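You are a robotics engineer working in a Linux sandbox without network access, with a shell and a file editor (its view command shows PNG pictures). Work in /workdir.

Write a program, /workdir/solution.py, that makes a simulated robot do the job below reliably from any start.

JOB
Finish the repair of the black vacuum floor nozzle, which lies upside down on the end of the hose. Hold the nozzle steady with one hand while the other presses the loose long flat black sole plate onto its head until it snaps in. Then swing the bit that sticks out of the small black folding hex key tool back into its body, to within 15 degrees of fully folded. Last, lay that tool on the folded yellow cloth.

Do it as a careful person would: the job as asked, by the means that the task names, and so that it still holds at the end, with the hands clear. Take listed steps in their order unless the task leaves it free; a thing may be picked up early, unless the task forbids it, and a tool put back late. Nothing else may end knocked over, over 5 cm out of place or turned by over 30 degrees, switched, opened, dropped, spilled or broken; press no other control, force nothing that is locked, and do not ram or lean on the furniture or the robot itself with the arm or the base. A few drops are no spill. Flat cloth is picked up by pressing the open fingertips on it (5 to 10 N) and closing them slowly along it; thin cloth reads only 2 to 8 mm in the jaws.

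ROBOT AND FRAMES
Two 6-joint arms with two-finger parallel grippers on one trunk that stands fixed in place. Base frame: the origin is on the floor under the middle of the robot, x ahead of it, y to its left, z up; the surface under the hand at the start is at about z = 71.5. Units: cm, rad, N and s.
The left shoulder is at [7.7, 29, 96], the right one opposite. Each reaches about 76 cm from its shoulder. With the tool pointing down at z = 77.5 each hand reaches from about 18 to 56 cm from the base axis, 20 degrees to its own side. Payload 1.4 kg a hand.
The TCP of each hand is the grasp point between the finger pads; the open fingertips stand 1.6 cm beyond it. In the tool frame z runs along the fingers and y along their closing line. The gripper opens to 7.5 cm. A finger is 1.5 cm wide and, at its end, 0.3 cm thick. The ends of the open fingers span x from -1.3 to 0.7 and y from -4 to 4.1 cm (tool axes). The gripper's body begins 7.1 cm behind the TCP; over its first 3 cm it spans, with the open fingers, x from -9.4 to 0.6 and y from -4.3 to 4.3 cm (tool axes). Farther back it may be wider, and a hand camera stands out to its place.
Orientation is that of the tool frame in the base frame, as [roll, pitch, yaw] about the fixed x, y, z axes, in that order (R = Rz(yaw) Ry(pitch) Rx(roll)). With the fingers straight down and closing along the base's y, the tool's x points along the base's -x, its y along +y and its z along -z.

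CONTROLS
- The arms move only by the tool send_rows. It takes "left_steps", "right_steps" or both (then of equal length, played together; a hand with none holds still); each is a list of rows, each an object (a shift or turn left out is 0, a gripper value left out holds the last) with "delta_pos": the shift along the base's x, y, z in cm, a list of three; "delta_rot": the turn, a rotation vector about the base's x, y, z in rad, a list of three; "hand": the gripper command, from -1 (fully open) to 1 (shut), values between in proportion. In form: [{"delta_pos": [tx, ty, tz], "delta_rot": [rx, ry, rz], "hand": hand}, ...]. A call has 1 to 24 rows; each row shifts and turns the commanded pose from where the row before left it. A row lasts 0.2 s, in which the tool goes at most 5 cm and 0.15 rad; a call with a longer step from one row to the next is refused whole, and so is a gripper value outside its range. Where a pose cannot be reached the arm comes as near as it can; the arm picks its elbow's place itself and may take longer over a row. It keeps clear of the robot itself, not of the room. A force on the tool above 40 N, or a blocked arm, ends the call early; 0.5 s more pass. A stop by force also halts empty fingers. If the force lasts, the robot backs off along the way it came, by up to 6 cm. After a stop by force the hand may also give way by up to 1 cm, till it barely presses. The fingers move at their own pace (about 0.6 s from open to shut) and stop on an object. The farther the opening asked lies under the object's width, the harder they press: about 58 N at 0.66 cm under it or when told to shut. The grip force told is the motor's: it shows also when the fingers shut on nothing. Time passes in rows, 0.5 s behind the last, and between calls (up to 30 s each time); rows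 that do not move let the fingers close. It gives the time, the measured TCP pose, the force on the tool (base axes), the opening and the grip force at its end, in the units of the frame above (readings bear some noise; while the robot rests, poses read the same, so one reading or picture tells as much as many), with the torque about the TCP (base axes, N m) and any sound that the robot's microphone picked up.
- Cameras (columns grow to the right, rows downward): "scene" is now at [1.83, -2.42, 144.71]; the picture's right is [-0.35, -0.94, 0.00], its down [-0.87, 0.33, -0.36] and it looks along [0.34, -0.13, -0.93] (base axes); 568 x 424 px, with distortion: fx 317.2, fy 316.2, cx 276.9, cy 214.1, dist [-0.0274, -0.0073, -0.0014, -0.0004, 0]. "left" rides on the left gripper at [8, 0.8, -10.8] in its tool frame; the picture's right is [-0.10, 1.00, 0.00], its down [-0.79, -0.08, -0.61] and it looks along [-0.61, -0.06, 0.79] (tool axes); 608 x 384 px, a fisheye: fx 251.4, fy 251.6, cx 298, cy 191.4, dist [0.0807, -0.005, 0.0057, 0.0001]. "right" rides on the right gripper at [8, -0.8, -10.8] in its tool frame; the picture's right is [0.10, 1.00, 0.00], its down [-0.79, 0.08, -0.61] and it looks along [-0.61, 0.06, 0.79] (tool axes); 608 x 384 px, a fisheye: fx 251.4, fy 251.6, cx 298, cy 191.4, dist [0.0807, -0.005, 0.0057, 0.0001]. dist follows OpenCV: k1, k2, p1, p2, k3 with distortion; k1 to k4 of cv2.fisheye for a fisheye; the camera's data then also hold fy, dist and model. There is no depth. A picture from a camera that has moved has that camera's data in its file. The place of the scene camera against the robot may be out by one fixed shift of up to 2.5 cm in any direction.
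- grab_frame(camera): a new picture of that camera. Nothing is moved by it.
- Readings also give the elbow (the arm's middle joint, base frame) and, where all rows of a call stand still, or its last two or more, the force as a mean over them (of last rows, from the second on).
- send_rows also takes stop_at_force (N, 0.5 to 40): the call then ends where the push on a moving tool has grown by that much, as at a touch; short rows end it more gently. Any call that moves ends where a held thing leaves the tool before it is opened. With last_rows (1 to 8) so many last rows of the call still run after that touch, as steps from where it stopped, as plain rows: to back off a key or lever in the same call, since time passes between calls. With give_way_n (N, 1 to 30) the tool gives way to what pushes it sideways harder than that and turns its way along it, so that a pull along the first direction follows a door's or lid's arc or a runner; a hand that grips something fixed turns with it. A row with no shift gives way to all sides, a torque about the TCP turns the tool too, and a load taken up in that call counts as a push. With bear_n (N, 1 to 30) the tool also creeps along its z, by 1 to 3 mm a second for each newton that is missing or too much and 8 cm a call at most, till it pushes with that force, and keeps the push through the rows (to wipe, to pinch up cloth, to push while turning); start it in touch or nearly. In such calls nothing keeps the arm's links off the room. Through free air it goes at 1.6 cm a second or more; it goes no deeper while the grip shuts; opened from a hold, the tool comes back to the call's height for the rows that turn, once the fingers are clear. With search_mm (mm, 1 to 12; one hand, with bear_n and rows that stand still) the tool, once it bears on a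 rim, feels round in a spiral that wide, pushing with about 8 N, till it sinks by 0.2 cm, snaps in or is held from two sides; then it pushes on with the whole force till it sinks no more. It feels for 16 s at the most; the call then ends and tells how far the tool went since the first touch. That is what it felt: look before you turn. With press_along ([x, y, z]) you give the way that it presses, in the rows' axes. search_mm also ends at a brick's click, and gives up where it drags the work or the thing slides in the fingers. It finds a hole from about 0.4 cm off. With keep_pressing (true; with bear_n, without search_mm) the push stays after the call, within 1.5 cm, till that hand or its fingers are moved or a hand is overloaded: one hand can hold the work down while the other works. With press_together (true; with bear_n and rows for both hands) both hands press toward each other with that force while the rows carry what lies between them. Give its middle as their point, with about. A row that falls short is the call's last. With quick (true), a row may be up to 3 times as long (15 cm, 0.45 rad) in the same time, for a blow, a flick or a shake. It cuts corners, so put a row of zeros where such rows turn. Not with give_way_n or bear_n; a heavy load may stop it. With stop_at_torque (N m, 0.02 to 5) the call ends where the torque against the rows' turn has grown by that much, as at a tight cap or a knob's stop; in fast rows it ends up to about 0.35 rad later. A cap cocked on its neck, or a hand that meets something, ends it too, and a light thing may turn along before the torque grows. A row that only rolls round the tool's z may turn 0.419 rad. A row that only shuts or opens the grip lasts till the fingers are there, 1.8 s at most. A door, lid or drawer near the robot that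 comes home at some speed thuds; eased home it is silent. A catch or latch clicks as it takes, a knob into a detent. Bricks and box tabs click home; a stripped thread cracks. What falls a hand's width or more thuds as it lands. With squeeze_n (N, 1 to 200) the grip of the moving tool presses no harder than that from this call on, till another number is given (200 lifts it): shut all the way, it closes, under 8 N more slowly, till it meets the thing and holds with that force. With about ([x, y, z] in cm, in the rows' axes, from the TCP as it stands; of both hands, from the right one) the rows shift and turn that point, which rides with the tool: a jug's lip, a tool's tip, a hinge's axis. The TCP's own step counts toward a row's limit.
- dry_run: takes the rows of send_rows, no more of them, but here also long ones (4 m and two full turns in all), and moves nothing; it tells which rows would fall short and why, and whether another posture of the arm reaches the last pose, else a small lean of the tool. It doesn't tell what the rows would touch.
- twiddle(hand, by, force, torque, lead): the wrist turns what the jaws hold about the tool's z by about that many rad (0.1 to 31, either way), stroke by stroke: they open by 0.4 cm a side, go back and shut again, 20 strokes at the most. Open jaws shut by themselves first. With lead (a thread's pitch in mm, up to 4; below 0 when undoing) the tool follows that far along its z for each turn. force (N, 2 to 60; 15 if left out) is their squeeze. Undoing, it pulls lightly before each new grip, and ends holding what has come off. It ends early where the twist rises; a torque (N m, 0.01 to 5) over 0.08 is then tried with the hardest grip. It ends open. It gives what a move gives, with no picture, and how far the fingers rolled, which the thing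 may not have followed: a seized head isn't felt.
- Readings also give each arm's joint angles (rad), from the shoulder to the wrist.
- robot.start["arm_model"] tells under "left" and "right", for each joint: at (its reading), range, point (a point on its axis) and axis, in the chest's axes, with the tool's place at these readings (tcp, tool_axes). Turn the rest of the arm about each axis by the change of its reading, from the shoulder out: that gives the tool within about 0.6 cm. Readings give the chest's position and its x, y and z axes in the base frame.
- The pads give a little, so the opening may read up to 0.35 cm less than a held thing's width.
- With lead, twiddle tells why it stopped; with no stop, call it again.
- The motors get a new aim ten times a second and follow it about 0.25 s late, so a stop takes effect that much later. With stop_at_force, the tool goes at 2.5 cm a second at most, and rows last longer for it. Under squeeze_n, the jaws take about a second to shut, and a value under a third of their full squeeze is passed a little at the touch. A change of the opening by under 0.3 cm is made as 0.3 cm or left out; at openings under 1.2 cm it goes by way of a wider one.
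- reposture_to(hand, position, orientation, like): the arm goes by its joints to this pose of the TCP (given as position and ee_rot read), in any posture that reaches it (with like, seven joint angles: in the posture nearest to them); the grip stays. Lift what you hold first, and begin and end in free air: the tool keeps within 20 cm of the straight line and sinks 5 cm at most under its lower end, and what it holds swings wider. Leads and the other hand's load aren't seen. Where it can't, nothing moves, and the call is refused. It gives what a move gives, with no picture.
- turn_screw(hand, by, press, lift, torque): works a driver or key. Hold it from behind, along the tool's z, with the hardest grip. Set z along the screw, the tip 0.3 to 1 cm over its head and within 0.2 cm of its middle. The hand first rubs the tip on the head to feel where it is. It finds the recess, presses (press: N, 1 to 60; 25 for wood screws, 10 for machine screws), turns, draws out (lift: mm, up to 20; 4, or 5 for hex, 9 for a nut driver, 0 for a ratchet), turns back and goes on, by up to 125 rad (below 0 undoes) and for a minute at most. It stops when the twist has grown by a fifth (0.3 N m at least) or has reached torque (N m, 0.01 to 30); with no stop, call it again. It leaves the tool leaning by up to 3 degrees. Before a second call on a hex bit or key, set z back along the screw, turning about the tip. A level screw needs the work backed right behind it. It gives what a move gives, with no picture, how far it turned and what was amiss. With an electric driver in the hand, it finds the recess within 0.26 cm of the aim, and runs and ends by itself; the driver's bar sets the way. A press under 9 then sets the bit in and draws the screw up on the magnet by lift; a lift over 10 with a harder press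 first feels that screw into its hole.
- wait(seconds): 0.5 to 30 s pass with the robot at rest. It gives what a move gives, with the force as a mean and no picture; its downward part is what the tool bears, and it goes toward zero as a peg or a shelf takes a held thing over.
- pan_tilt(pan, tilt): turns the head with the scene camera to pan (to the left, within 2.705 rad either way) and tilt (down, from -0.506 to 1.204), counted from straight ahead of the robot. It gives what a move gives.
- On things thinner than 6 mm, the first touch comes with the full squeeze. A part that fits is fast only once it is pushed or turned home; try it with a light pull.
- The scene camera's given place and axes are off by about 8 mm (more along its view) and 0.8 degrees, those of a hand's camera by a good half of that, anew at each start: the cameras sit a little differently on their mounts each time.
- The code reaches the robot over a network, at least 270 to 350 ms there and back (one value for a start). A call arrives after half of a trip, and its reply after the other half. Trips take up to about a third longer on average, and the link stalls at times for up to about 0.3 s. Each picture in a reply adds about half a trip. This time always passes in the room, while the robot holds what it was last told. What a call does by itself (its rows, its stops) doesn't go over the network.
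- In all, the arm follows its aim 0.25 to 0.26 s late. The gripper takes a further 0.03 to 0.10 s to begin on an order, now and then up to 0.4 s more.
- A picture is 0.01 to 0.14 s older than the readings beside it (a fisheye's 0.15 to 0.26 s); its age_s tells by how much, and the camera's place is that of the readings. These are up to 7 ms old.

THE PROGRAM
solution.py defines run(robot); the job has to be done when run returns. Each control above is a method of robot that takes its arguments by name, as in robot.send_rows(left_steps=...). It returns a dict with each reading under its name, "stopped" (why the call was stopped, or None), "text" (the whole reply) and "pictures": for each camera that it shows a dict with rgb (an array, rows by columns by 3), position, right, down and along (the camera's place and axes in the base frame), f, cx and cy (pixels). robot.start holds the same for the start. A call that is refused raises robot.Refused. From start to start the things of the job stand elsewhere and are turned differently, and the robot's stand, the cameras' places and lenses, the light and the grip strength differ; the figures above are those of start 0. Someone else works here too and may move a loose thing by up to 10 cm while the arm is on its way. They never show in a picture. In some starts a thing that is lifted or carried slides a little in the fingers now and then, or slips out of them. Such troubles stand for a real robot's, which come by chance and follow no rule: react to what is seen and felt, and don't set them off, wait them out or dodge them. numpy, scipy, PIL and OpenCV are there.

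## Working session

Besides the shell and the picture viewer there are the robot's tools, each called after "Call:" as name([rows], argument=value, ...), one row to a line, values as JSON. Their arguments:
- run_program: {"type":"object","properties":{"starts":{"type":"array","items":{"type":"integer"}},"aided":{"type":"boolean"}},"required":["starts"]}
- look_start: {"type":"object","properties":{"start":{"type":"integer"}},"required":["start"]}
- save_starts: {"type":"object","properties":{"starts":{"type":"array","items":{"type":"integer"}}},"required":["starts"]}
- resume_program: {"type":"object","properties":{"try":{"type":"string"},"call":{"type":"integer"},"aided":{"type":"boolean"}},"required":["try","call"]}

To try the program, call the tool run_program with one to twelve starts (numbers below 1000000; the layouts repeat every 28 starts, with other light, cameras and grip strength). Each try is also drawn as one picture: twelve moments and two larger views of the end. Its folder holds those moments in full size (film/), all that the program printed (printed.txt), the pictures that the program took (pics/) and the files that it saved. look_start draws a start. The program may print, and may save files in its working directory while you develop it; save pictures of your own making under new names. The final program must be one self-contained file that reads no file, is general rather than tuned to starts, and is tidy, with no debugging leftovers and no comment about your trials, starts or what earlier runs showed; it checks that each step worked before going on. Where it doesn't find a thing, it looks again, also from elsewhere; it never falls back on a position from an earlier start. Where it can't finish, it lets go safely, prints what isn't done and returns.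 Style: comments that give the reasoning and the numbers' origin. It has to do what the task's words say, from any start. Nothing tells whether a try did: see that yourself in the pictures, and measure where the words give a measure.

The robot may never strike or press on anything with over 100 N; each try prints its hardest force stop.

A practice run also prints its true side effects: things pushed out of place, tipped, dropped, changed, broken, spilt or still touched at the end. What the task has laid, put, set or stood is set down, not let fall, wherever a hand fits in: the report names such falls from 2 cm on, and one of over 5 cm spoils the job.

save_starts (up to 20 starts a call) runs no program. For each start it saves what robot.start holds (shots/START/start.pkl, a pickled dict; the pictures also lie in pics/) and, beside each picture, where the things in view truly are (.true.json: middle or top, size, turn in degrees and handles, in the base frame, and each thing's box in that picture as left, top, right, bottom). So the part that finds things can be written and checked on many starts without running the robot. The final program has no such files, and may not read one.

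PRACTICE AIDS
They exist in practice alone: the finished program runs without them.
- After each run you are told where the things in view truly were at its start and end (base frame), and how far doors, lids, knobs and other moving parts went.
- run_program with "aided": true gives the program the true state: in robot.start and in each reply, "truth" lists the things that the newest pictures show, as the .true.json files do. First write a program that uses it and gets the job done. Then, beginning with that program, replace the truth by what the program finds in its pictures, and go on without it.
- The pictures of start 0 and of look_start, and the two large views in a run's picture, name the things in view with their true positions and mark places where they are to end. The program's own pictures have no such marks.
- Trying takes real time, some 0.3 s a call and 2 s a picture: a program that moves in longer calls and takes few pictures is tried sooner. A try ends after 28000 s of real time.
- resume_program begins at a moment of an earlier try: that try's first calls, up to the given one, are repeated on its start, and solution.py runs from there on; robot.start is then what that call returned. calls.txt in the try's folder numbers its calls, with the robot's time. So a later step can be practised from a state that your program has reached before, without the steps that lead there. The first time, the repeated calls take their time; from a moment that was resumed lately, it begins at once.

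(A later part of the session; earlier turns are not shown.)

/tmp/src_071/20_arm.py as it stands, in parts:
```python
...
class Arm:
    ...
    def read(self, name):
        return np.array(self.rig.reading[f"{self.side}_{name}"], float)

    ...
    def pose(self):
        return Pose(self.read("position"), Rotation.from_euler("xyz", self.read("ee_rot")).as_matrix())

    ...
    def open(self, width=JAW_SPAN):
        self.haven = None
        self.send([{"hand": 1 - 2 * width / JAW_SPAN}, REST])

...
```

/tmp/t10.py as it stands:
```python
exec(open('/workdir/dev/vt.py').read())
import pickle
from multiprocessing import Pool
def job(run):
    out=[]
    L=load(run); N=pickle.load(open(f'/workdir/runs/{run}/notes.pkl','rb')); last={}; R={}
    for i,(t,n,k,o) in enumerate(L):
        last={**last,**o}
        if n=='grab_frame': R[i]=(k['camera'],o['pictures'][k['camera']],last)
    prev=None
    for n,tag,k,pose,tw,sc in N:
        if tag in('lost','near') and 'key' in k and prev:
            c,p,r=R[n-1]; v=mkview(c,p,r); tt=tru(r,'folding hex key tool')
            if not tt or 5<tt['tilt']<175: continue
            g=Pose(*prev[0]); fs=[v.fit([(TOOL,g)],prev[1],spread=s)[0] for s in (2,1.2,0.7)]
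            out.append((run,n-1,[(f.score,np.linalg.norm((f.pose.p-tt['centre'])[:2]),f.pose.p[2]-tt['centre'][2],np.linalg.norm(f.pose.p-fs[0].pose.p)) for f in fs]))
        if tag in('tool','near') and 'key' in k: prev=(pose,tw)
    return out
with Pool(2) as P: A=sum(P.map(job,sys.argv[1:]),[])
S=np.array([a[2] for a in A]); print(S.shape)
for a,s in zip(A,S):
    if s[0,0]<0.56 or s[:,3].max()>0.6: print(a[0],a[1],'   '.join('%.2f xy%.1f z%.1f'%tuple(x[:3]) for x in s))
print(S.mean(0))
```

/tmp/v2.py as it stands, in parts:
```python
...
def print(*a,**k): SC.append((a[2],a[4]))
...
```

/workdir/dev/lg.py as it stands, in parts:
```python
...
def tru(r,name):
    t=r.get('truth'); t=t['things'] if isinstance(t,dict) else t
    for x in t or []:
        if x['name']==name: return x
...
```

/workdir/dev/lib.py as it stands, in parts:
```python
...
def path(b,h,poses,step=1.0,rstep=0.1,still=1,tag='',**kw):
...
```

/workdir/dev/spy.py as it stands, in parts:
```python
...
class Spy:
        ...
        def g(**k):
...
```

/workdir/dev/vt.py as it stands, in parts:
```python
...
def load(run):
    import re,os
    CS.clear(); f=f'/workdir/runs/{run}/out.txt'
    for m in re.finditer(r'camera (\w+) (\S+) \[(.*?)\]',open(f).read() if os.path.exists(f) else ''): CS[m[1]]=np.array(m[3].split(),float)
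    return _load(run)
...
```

```bash
cd /workdir; cat > /tmp/t11.py <<'E'
exec(open('/workdir/dev/vt.py').read())
import re,os
rows=[]
for run in sorted(os.listdir('/workdir/runs')):
    if run[:3]<'056' or not os.path.exists(f'/workdir/runs/{run}/out.txt'): continue
    txt=open(f'/workdir/runs/{run}/out.txt').read()
    ms=list(re.finditer(r'^(\d+) tool hex key tool.*\n   bit \[(.*?)\] \((\S+), (\S+)\)',txt,re.M))
    if not ms: continue
    L=load(run); B={}; 
    for i,(t,n,k,o) in enumerate(L):
        x=tru(o,'fold-out cross-head bit') if o.get('truth') else None
        if x: B[i]=x['now']
    if not B: continue
    for m in ms:
        i=int(m[1]); c=np.array(m[2].split(),float); vis=['True' in m[3],'True' in m[4]]
        j=min(B,key=lambda j:abs(j-i)); k=c.argmax()
        rows.append((B[j]>90,c[k],vis[k],run,i,abs(j-i)))
print(len(rows))
for out in (True,False):
    for vis in (True,False):
        v=sorted(r[1] for r in rows if r[0]==out and r[2]==vis); print('out',out,'vis',vis,len(v),np.array(v[:22] if out else v[-22:]))
print([r for r in rows if not r[0] and r[1]>0.1 and r[2]])
E
python3 /tmp/t11.py; cat >> /tmp/t10.py <<'E'
E
sed -i 's/for s in (2,1.2,0.7)\]/for s in (2,0.8)]/; s/np.linalg.norm(f.pose.p-fs\[0\].pose.p)) for f in fs/np.linalg.norm(f.pose.p-fs[0].pose.p),f.pose.p[2]-g.p[2]) for f in fs/' /tmp/t10.py; python3 - <<'E'
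s=open('/tmp/t10.py').read()
s=s[:s.index('for a,s in zip(A,S)')]+'''
for a,s in zip(A,S):
    if np.abs(s[:,4]).max()>1.1: print(a[0],a[1],'   '.join('%.2f xy%.1f z%.1f jump%.1f'%tuple(x[[0,1,2,4]]) for x in s))
'''
open('/tmp/t10.py','w').write(s)
E
python3 /tmp/t10.py $(cd runs; ls -d 072* 073* 074* 065* 064* 068* | while read r; do [ -f $r/notes.pkl ] && echo $r; done)
```

```text
525
out True vis True 129 [-0.02 -0.    0.01  0.1   0.17  0.18  0.22  0.27  0.29  0.34  0.34  0.35  0.35  0.36  0.36  0.36  0.37  0.37  0.37  0.37  0.37  0.37]
out True vis False 48 [0.01 0.01 0.01 0.57 0.64 0.67 0.7  0.73 0.73 0.73 0.73 0.74 0.74 0.75 0.75 0.75 0.75 0.76 0.76 0.77 0.77 0.77]
out False vis True 327 [0.07 0.07 0.07 0.07 0.07 0.07 0.08 0.08 0.08 0.08 0.08 0.09 0.09 0.1  0.12 0.12 0.12 0.14 0.15 0.16 0.16 0.17]
out False vis False 21 [0.   0.   0.   0.01 0.02 0.02 0.06 0.07 0.1  0.1  0.13 0.14 0.15 0.19 0.2  0.22 0.22 0.23 0.23 0.25 0.25]
[(False, np.float64(0.12), True, '072_start71015', 396, 0), (False, np.float64(0.16), True, '072_start71015', 399, 0), (False, np.float64(0.14), True, '072_start71015', 402, 0), (False, np.float64(0.12), True, '072_start71015', 430, 0), (False, np.float64(0.15), True, '072_start71015', 433, 0), (False, np.float64(0.12), True, '072_start71015', 436, 0), (False, np.float64(0.17), True, '072_start71019', 122, 0), (False, np.float64(0.16), True, '072_start71019', 125, 0)]
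(289, 2, 5)
065_start5001 199 0.74 xy0.6 z0.3 jump0.1   0.42 xy2.3 z-1.8 jump-2.0
065_start6013 172 0.67 xy0.2 z0.2 jump0.2   0.53 xy2.4 z-2.2 jump-2.2
072_start71002 178 0.51 xy2.4 z2.3 jump2.2   0.65 xy0.7 z0.4 jump0.3
072_start71007 120 0.60 xy2.3 z1.5 jump1.3   0.54 xy0.9 z0.8 jump0.6
072_start71007 212 0.46 xy2.2 z1.7 jump1.4   0.45 xy0.9 z0.5 jump0.2
072_start71016 397 0.47 xy1.9 z2.4 jump2.4   0.48 xy0.9 z0.3 jump0.3
072_start71016 414 0.47 xy2.1 z2.5 jump2.5   0.55 xy0.8 z0.3 jump0.2
073_start71002 398 0.48 xy0.8 z0.9 jump1.1   0.60 xy0.2 z0.4 jump0.6
073_start71016 84 0.68 xy1.4 z0.2 jump0.3   0.44 xy0.1 z-1.5 jump-1.3
073_start71017 588 0.53 xy3.2 z2.3 jump2.9   0.45 xy0.3 z-0.0 jump0.6
073_start71017 601 0.23 xy1.9 z0.7 jump-1.6   0.19 xy3.5 z1.0 jump-1.3
073_start71017 822 0.33 xy1.1 z0.7 jump1.3   0.60 xy0.3 z-0.1 jump0.6
073_start71017 839 0.30 xy1.1 z0.5 jump1.2   0.61 xy0.4 z-0.1 jump0.7
073_start71017 856 0.31 xy0.9 z0.6 jump1.3   0.62 xy0.2 z-0.1 jump0.6
073_start71019 399 0.51 xy2.2 z2.2 jump2.6   0.62 xy0.1 z0.4 jump0.7
074_start71005 234 0.54 xy3.5 z2.3 jump2.4   0.46 xy1.1 z0.3 jump0.4
074_start71013 178 0.50 xy3.5 z2.1 jump2.0   0.59 xy1.6 z0.4 jump0.3
074_start71016 83 0.68 xy1.6 z0.2 jump0.3   0.44 xy0.2 z-1.7 jump-1.6
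074_start71016 263 0.39 xy2.4 z2.1 jump2.3   0.60 xy0.3 z-0.1 jump0.2
```

```bash
cd /workdir; ls; wc -l src/*; cat dev/final.sh dev/mk2.sh dev/ed.py
```

```text
__pycache__
dev
pics
runs
shots
solution.py
src
start0
tab.py
view
   89 src/10_base.py
  230 src/20_arm.py
   74 src/30_shapes.py
  344 src/40_vision.py
  122 src/50_find.py
  244 src/60_plate.py
  282 src/70_tool.py
   41 src/80_cloth.py
   43 src/90_run.py
 1469 total
#!/bin/bash
cd /workdir; cat src/*.py | grep -v '#D$' > solution.py; python3 -c "import ast;ast.parse(open('solution.py').read())"; wc -l solution.py
#!/bin/bash
cd /workdir; cat src/*.py "$@" > solution.py
def sub(path,a,b,n=1):
    s=open(path).read(); assert s.count(a)>=1,(path,a); open(path,'w').write(s.replace(a,b,n))
def between(path,a,b,new):
    s=open(path).read(); i=s.index(a); j=s.index(b,i) if b else len(s); open(path,'w').write(s[:i]+new+s[j:])
B,A,S,V,F,P,T,C,R=['/workdir/src/'+x+'.py' for x in '10_base 20_arm 30_shapes 40_vision 50_find 60_plate 70_tool 80_cloth 90_run'.split()]
```

```bash
cd /workdir; cat src/50_find.py; cat src/70_tool.py
```

```text
# ---------------------------------------------------------------- finding things

WORKPLACE = lying(48, 0, TABLE, 0), 40  # middle and radius of all that the hands can get at
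RIGHT_SIDE = lying(46, -18, TABLE, 0), 30  # the same for the right hand alone
AHEAD = (-0.05, 1.0)  # the head's pan and tilt that show the whole workplace


def put_back(arm):
    """Set what the hand still holds down at its haven, and let go."""
    away, turned = (arm.pose.p - arm.haven.p)[:2], turn_between(arm.pose.R, arm.haven.R)
    if np.linalg.norm(away) > 2 or np.linalg.norm(turned) > 0.5:
        arm.rise(TABLE + 7 - arm.pose.p[2])
        arm.travel(Pose(np.r_[arm.haven.p[:2], TABLE + 7], arm.haven.R), rest=0)
    arm.go(arm.haven, step=1)
    arm.open(min(arm.width + 1, JAW_SPAN))  # no wider, as a finger may stand in a slot or beside a wheel


def park(arm):
    """Let go safely, and take the hand out to its own side, clear of the table and the scene camera's view."""
    if arm.haven and arm.width > 1:
        put_back(arm)
    side = np.sign(arm.points[0][1])
    parked = Pose(np.array([28, 42 * side, 96.0]), pointing(20 * side))
    if np.linalg.norm(arm.pose.p - parked.p) > 3:
        arm.rise(TABLE + 11 - arm.pose.p[2])
        arm.retake_aim()
        arm.travel(parked, rest=0)


def calibrate(arm):
    """A hand's camera may sit a centimetre off its given place; where the fingers show in its picture tells how.

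    The hand turns between pictures, so that each stretch of their outline has something red behind it once.
    """
    arm.open()
    start, backdrop = arm.aim, 0
    for heading in -np.sign(start.p[1]) * np.array([0, 30, 60]):
        arm.go(Pose(start.p, yawed(heading) @ start.R), rest=2)
        view = arm.look()
        view.ground = backdrop = np.maximum(backdrop, view.ground)
    view.free[:] = 1
    fingers, = view.fit([(FINGERS, view.hand)], np.eye(3), doubt=(0.3, 0.3, 0.3, 1, 0.1))
    print('camera', arm.side, round(fingers.score, 2), -view.hand.local(fingers.pose.p))  #D
    if fingers.score > 0.35:  # 0.6 at best, as the rest of the outline lies inside the gripper's
        arm.camera_shift -= view.hand.local(fingers.pose.p)
    arm.go(start)


def survey(hand, shape, region=WORKPLACE):
    """Find a thing roughly: with the scene camera turned this way and that, or with the hand's from high up.

    Each time that a find turns out wrong, the search begins with another view.
    """
    rig = hand.rig
    side = np.sign(hand.points[0][1])
    views = [("scene", AHEAD), ("hand", (43, 10 * side)), ("scene", (-0.5, 1.0)), ("hand", (40, 22 * side)),
             ("scene", (0.4, 1.0)), ("scene", (-0.05, 0.7))]
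    for k in range(len(views)):
        camera, where = views[(k + rig.misses[shape.name]) % len(views)]
        if camera == "scene":
            view = rig.scan(*where)
        else:
            hand.travel(Pose(np.array([*where, 95.0]), pointing(0, 15)))
            view = hand.look()
            park(hand)
        found = view.find(NOZZLE, *WORKPLACE, headings=range(0, 360, 5))
        if shape is PLATE and not found:  # the head would be taken for it
            continue
        rest = view.without(NOZZLE, found) if found else view
        if shape is TOOL:  # from afar, pieces of the hose fit these two outlines up to 0.58 and 0.71
            found = rest.find(TOOL, *region, least=0.6) or rest.find(STANDING, *region, least=0.75)
        elif shape is not NOZZLE:
            found = rest.find(shape, *region)
        if found:
            note('scene' if camera == 'scene' else 'high', found, shape.name)  #D
            return found
    raise Trouble(f"the {shape.name} is not to be seen")


def first_in_reach(arm, poses, way=lambda pose: (pose,)):
    """The first of these poses for which the hand gets to all the poses of way(pose)."""
    for pose in poses:
        if arm.solve(pose) is not None and arm.reaches(*way(pose)):
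            return pose
    raise Trouble(f"the {arm.side} hand cannot reach {np.round(pose.p)}")


def stance(arm, sighting, position, heading, tilts):
    """The hand at a place in a thing's frame, with the first of these tilts that lets it get there."""
    return first_in_reach(arm, (sighting.hand(position, pointing(heading, tilt)) for tilt in tilts))


def near(heading, spread=15):
    return heading + np.arange(-spread, spread + 1, 5)


def facing(sighting, heading):
    """An outline is the same turned end for end; this is the sighting that points nearest to the heading."""
    flip = 180 * (abs(wrapped(sighting.pose.heading - heading)) > 90)
    return sighting._replace(pose=sighting.pose @ lying(0, 0, 0, flip))


def sight(arm, view, shape, guess, radius, **options):
    found = view.find(shape, guess, radius, arm.twist, **options)
    if not found:
        arm.rig.misses[shape.name] += 1
        raise Trouble(f"the {arm.side} hand does not see the {shape.name} near {np.round(guess.p)}")
    arm.twist = found.twist
    return found


def track(arm, view, things, spreads=(2.0,)):
    """Follow things, pairs of shape and last sighting, into a nearer view of the same hand."""
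    guesses = [(shape, last.pose) for shape, last in things]
    found = max((view.fit(guesses, things[0][1].twist, spread=spread) for spread in spreads),
                key=lambda found: found[0].score)
    if found[0].score < GOOD_FIT:
        note('lost', found[0], things[0][0].name)  #D
        raise Trouble(f"the {things[0][0].name} is no longer where the {arm.side} hand saw it")
    arm.twist = found[0].twist
    return found

# ---------------------------------------------------------------- step 2: the bit

PIVOT, BIT = 3.3, 4.3  # the bit's hinge lies this far from the tool's middle; the bit's length
BRIDGE = 0.7  # height over the tool's middle of the flat back between its cheeks
TOOL_OPENING = 6.0  # 1 cm to spare on each side, yet narrow enough to fit in beside the nozzle
CARRY = 4.3  # the tool's underside then clears the nozzle's head, and a slip is no hard fall
GRIP_HEIGHT = TIP - TOOL.height  # of the TCP over the tool's middle, with the fingertips on the table
FOLD_GRIP = Pose(np.array([-0.7, 0, GRIP_HEIGHT]), pointing(0, 32))  # from the tail, so that the hand can pitch far
FLIP_GRIP = Pose(np.array([-2.0, 0, GRIP_HEIGHT]), pointing(0, 42))
PLAIN_GRIPS = [Pose(GRIP_HEIGHT * UP, pointing(heading, tilt)) for tilt in (20, 30, 36) for heading in (0, 180)]


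def can_hold(hand, grip, *places):
    """Whether the hand, with this grip, gets down to the tool at each of these places and up again."""
    return hand.reaches(*(place.hand(grip.p + height * UP, grip.R) for place in places for height in (CARRY + 1, 0)))


def topple(hand, shape, tool, room):
    """Push a tool that stands or leans toward its roomiest side, so that it falls flat.

    One that stands tips once its top has gone 2 cm. That edge rises on the way, so the fingers must rise too.
    """
    stands = shape is STANDING
    frame = max((tool.pose @ lying(0, 0, 0, spin) for spin in range(0, 360, 180 if stands else 30)),
                key=lambda frame: room(frame.at([(x, 4.5, 0) for x in (-3, 0, 3)])).min())  # the push goes along y
    behind = frame.local(tool.pose.at(np.vstack(shape.parts)))[:, 1].min() - 1.8  # half a finger, and 1 cm to spare
    height = TABLE + 2.6 + TIP - frame.p[2]  # the fingertips pass over the cloth, and over the tool once it lies flat
    stroke = frame.R @ (0, 1.7 - behind, 1.5 * stands)
    headings = (0, 180, hand.outward(frame.p) - frame.heading)  # best across the push: the fingers' sides are steep
    start = first_in_reach(hand, (tool._replace(pose=frame).hand((0, behind, height), pointing(heading, tilt))
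                                  for heading in headings for tilt in (10, 26, 38)),
                           lambda pose: (pose.shifted(3 * UP), pose, pose.shifted(stroke)))
    hand.shut(60)
    hand.travel(start.shifted(3 * UP), rest=0)
    hand.settle(start, within=0.3)
    hand.follow([hand.aim.shifted(frame.R[:, 1]), hand.aim.shifted(stroke)], step=0.6)
    hand.rise(3)


def check_lies_flat(hand, view, guess, room):
    """If an outline of the tool askew fits better than the flat one, push the tool over."""
    flat = view.find(TOOL, guess, 13, hand.twist)
    if flat and flat.score > 0.7:  # one that is askew fits it up to 0.65
        return
    for shape, least in ASKEW:
        askew = view.find(shape, guess, 13, hand.twist, least=max(least, flat.score if flat else 0))
        if askew:
            note('askew %d' % [s is shape for s, _ in ASKEW].index(True), askew, 'hex key tool')  #D
            topple(hand, shape, askew, room)
            raise Undone("the hex key tool did not lie flat")  # the knocks may have eased the bit out


def look_at_tool(hand, guess, room):
    """Sight the tool from above, x along the bit; gives it, whether the bit sticks out and whether it is overturned.

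    Where the bit is faint, or the fingers or a dark thing could hide it, it looks again from another side.
    """
    hand.open(TOOL_OPENING)
    for swing in (0, 0, -40, 40):
        outward = Sighting(lying(*guess, hand.outward(guess) + swing), hand.twist, 0)
        aside = (0, 4, -4)[hand.rig.misses[TOOL.name] % 3]  # after a miss, another viewpoint
        hand.travel(stance(hand, outward, (-2, aside, 10), 0, (20, 30, 40, 50)))
        view = hand.look()
        check_lies_flat(hand, view, outward.pose, room)
        tool = sight(hand, view, TOOL, outward.pose, 13)
        guess = tool.pose.p
        contrasts, visible = zip(*(view.rod_contrast(tool, (4.5 * end, 0, 0), (6.8 * end, 0, 0)) for end in (1, -1)))
        sticks_out = max(contrasts) > 0.14  # bare wood gives under 0.1, the bit 0.2 (where it mirrors the wood) to 1
        note('tool', tool, 'hex key tool'); print('   bit', np.array(contrasts), visible, view.overturned(tool))  #D
        if max(contrasts) > 0.2 or max(contrasts) < 0.1 and all(visible):
            break
    return facing(tool, tool.pose.heading + 180 * np.argmax(contrasts)), sticks_out, view.overturned(tool)


def last_look(hand, tool, hover):
    """Check on the tool from just above it, which also takes out the errors of the hand's readings."""
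    hand.travel(hover)
    tool, = track(hand, hand.look(), [(TOOL, tool)], (2.0, NARROW))
    note('near', tool, 'hex key tool')  #D
    return tool


def touch_bridge(hand, tool, force):
    """Press the shut fingertips on the middle of the tool's back; gives the aim at which they barely touch."""
    heading = hand.outward(tool.pose.p) - tool.pose.heading
    hover = stance(hand, tool, (0, 0, BRIDGE + TIP + 3), heading, (10, 18, 26, 32, 38, 45))
    tool = last_look(hand, tool, hover)
    touch = Pose(tool.pose.p + (BRIDGE + TIP) * UP, hover.R)
    hand.shut(60)
    touching = hand.poise(touch, 0.7)
    hand.go(hand.pressing(force, touching), step=1.2, rest=2)
    print('   bridge', hand.pose.p - touch.p, hand.read('force'))  #D
    if np.linalg.norm(hand.pose.p - touch.p) > 1.2:
        hand.go(touching.shifted(UP))
        raise Trouble("the fingertips did not land on the hex key tool's back")
    return touching


def drag_clear(hand, tool, room, leeway=45):
    """Drag a tool that no grip gets at, by the clearest way within leeway of that to the shoulder; gives its place."""
    body = tool.pose.at([(x, 0, 0) for x in (-2.5, 0, 2.5, 5.5)])
    options = []
    for heading in hand.outward(tool.pose.p) + 180 + np.arange(-leeway, leeway + 1, 15):
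        for length in range(4, 21, 2):
            shift = length * yawed(heading)[:, 0]
            nearer = tool._replace(pose=tool.pose.shifted(shift * (length - 3) / length))  # 3 cm to spare
            if any(hand.solve(nearer.hand(*grip)) is not None for grip in PLAIN_GRIPS[:4]):
                tightest = min(room(body + share * shift).min() for share in (0.4, 0.7, 1))
                options.append((min(tightest, 4) - 0.1 * length, shift.tolist()))
                break
    if not options:
        raise Trouble("the hex key tool is out of reach")
    shift = np.array(max(options)[1])
    print('   drag', shift, max(options)[0])  #D
    touching = touch_bridge(hand, tool, 6)
    hand.follow([hand.pressing(6, touching.shifted(share * shift)) for share in (0.33, 0.66, 1)], step=0.8)
    hand.go(touching.shifted(shift), rest=0)
    hand.rise(4)
    return tool.pose.p + shift


def grasp_tool(hand, tool, grip, room):
    """Take the tool by its cheeks, with the fingertips on the table; gives it as last seen, at the height felt."""
    tool = last_look(hand, tool, tool.hand(grip.p + 4.9 * UP, grip.R))
    try:
        hand.settle(tool.hand(grip.p + 2.6 * UP, grip.R), within=0.3)
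        touching = hand.poise(tool.hand(*grip), 1.0, within=0.15)  # pictures tell the height only to 0.8 cm
        hand.go(hand.pressing(4, touching), step=1)
        felt = tool.pose.local(hand.pose.p)[2] - GRIP_HEIGHT
        print('   felt', tool.pose.local(hand.pose.p) - grip.p, hand.read('force'))  #D
        if not 3.75 < hand.shut(60) < 4.5:  # it is 4.1 wide, and 4.4 with a corner up on the cloth
            raise Trouble(f"the jaws read {hand.width:.1f} cm on the hex key tool")
    except Trouble:  # a finger may have landed on something beside it, which the next go would meet again
        hand.open(TOOL_OPENING)
        hand.rise(3)
        drag_clear(hand, tool, room, leeway=180)
        raise
    return tool._replace(pose=tool.pose.shifted(felt * UP))


def carry_tool(hand, place, grip):
    """Lift the held tool and bring it over a place. Once it slides it may drop next, so then it must be taken anew."""
    gripped = hand.look()

    def check_hold():
        if hand.look().has_slid(gripped, grip):
            raise Slip("the hex key tool has slid in the fingers")

    hand.rise(TABLE + CARRY + TOOL.height + GRIP_HEIGHT - hand.pose.p[2])
    check_hold()
    down = place.hand(*grip)
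    hand.travel(down.shifted(UP * (hand.aim.p[2] - down.p[2])))
    hand.haven = down
    check_hold()


def set_down(hand, place, grip):
    """Lower the held tool till it bears lightly on what is under it, and let go."""
    touching = hand.poise(place.hand(*grip), 0.9, within=0.25)
    if hand.read("force")[2] < 5:  # else it bears already, as friction alone reads 3 at most here
        hand.go(hand.pressing(3, touching), step=0.7)
    bit('setdown')  #D
    hand.open(TOOL_OPENING)
    hand.rise(4.5)


def fold_way(spot):
    """Hand poses that fold the bit on the table and leave the tool lying flat at a spot.

    The bit swings in through the tool's underside. So the tool is stood nose down on the bit's
    tip, and is then led forward and down over that tip, which the table's friction holds.
    Flat on the table, the hinge is 0.95 over the tip: the bit is then 13 degrees from fully folded.
    """
    tip = np.array([PIVOT - BIT * np.cos(np.radians(13)), 0, 0.15 - TOOL.height])
    way = []
    for bit, body in ((85, 85), (98, 85), (112, 83), (126, 78), (140, 69), (155, 57), (166, 45), (166, 22), (167, 0)):
        bit_axis, tool_axes = (turn([0, np.radians(slope), 0]) for slope in (bit, body))
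        tool = Pose(tip - BIT * bit_axis[:, 0] - PIVOT * tool_axes[:, 0], tool_axes)
        way.append(spot.hand(*(tool @ FOLD_GRIP)))
    return way


def flip_way(spot):
    """Hand poses that right an overturned tool: stood on the bit's tip, it is led over that tip and pivots in the jaws.

    From just past upright on, the bit bears against its stop. The hand pitches back only as its body nears the table.
    """
    length = PIVOT + BIT - FLIP_GRIP.p[0]
    tip = np.array([-6, 0, 0.15 - TOOL.height])  # so the tip and the tool's last place are both near the spot
    way = []
    for body, tilt in ((97, -55), (107, -55), (117, -55), (127, -50), (137, -42), (147, -33),
                       (157, -24), (166, -15), (174, -5)):
        middle = tip - length * turn([0, np.radians(body), 0])[:, 0]
        way.append(spot.hand(middle - GRIP_HEIGHT * pointing(0, tilt + 42)[:, 2], pointing(0, tilt)))
    return way


# pushes: on the table at each pose of the way, firmer at first to make sure of the tip's hold.
Motion = namedtuple("Motion", "grip way pushes squeeze")
FOLD = Motion(FOLD_GRIP, fold_way, (6, 6, 5, 4, 3, 3, 3, 3, 3), 60)
FLIP = Motion(FLIP_GRIP, flip_way, (4, 4, 3, 3, 3, 2, 2, 2, 2), 4)


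def fold_spot(hand, tool, scene, rough, motion):
    """The roomiest place near the tool where the hand can make that motion.

    The hand can pitch so far only up to 49 cm from its shoulder, and heading 94 to 98 degrees off the line from there.
    """
    floor_room, head_room = (scene.room(rough, cloth_counts) for cloth_counts in (True, False))
    steps = np.arange(-22, 22.5)
    x, y, off = (values.ravel() for values in np.meshgrid(steps, steps, (94, 98, -94, -98)))
    places = tool.pose.p + np.c_[x, y, 0 * x]
    radial = (places - hand.points[0]).T
    headings = heading_of(radial) + off
    ahead = np.c_[np.cos(np.radians(headings)), np.sin(np.radians(headings)), 0 * x]
    fingers = np.minimum(floor_room(places + 2.5 * ahead), floor_room(places - 2.5 * ahead))  # open, they need 3.5
    body = np.minimum(head_room(places + 9 * ahead), head_room(places + 13 * ahead))  # it dips to 5 cm over the table
    tip = floor_room(places + (PIVOT + BIT) * ahead)
    radius = np.hypot(*radial[:2])
    merit = (np.minimum(fingers, 5.5) + 0.5 * np.minimum(body, 6) + 0.3 * np.minimum(tip, 2)
             + 0.3 * ahead @ tool.pose.R[:, 0] - 0.05 * np.hypot(x, y) - 0.2 * np.maximum(radius - 45, 0))
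    roomy = [k for k in np.argsort(-merit) if radius[k] < 49 and fingers[k] > 3.5]
    for k in roomy[:360:3]:
        spot = tool._replace(pose=lying(*places[k], headings[k]))
        way = motion.way(spot)
        if hand.reaches(spot.hand(*motion.grip).shifted(5 * UP), way[0].shifted(3 * UP), way[3], way[-1]):
            print('   spot', places[k], round(spot.pose.heading), off[k], np.array([fingers[k], body[k], tip[k], radius[k]]), roomy.index(k))  #D
            return spot
    raise Trouble("there is no room on the table to fold the bit")


def lead_over_tip(hand, spot, motion):
    """Make one of those motions with a light push on the table, and let go of the tool as it lies."""
    way, pushes = motion.way(spot), motion.pushes
    hand.rise((way[0].p[2] + 2.5 - hand.pose.p[2]) / 2)  # so the bit's tip keeps 2 cm over the table as it swings down
    bit('high')  #D
    hand.travel(way[0].shifted(2.5 * UP), rest=0)
    bit('pitched')  #D
    hand.settle(way[0].shifted(1.4 * UP), within=0.2)  # a twist of 6 degrees moves the tip by up to 0.9
    lead = Pose(hand.aim.p - way[0].p - 1.4 * UP, hand.aim.R @ way[0].R.T)  # what sag and friction take up
    way = [Pose(pose.p + lead.p, lead.R @ pose.R) for pose in way]
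    bit('start')  #D
    hand.go(hand.pressing(pushes[0], way[0]), step=0.8)
    print('   tip', hand.pose.p - way[0].p + lead.p, hand.read('force'), hand.aim.p - way[0].p)  #D
    if hand.pose.p[2] < way[0].p[2] - lead.p[2] - 1.5:  # this push alone takes a free hand down by over 2
        raise Trouble("the bit's tip does not meet the table")
    hand.follow([hand.pressing(push, pose) for push, pose in zip(pushes, way)], step=0.8, squeeze_n=motion.squeeze)
    bit('flat')  #D
    hand.open(TOOL_OPENING)
    hand.rise(4.5)
    bit('released')  #D


def fold_bit(rig):
    """Fold the bit against the table, then press the tool flat on it."""
    hand = rig.right
    rough = survey(hand, TOOL, RIGHT_SIDE)
    scene = rig.scan(*AHEAD)
    place, room = rough.pose.p, scene.room(rough.pose, True)
    for _ in range(7):
        tool, sticks_out, overturned = look_at_tool(hand, place, room)
        if not sticks_out:
            hand.go(touch_bridge(hand, tool, 12), rest=0)
            bit('fingertip')  #D
            return
        motion = FLIP if overturned else FOLD
        grips = [grip for grip in [motion.grip] + PLAIN_GRIPS if can_hold(hand, grip, tool)]
        if not grips:
            place = drag_clear(hand, tool, room)
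            continue
        spot = fold_spot(hand, tool, scene, rough.pose, motion)
        grip = next((grip for grip in grips if can_hold(hand, grip, spot)), grips[0])
        tool = grasp_tool(hand, tool, grip, room)
        spot = tool._replace(pose=lying(*spot.pose.p[:2], tool.pose.p[2], spot.pose.heading))
        carry_tool(hand, spot, grip)
        if grip is motion.grip:
            lead_over_tip(hand, spot, motion)
        else:  # here it can be taken from the tail
            set_down(hand, spot, grip)
        place = spot.pose.p
    raise Trouble("the bit still sticks out")
```

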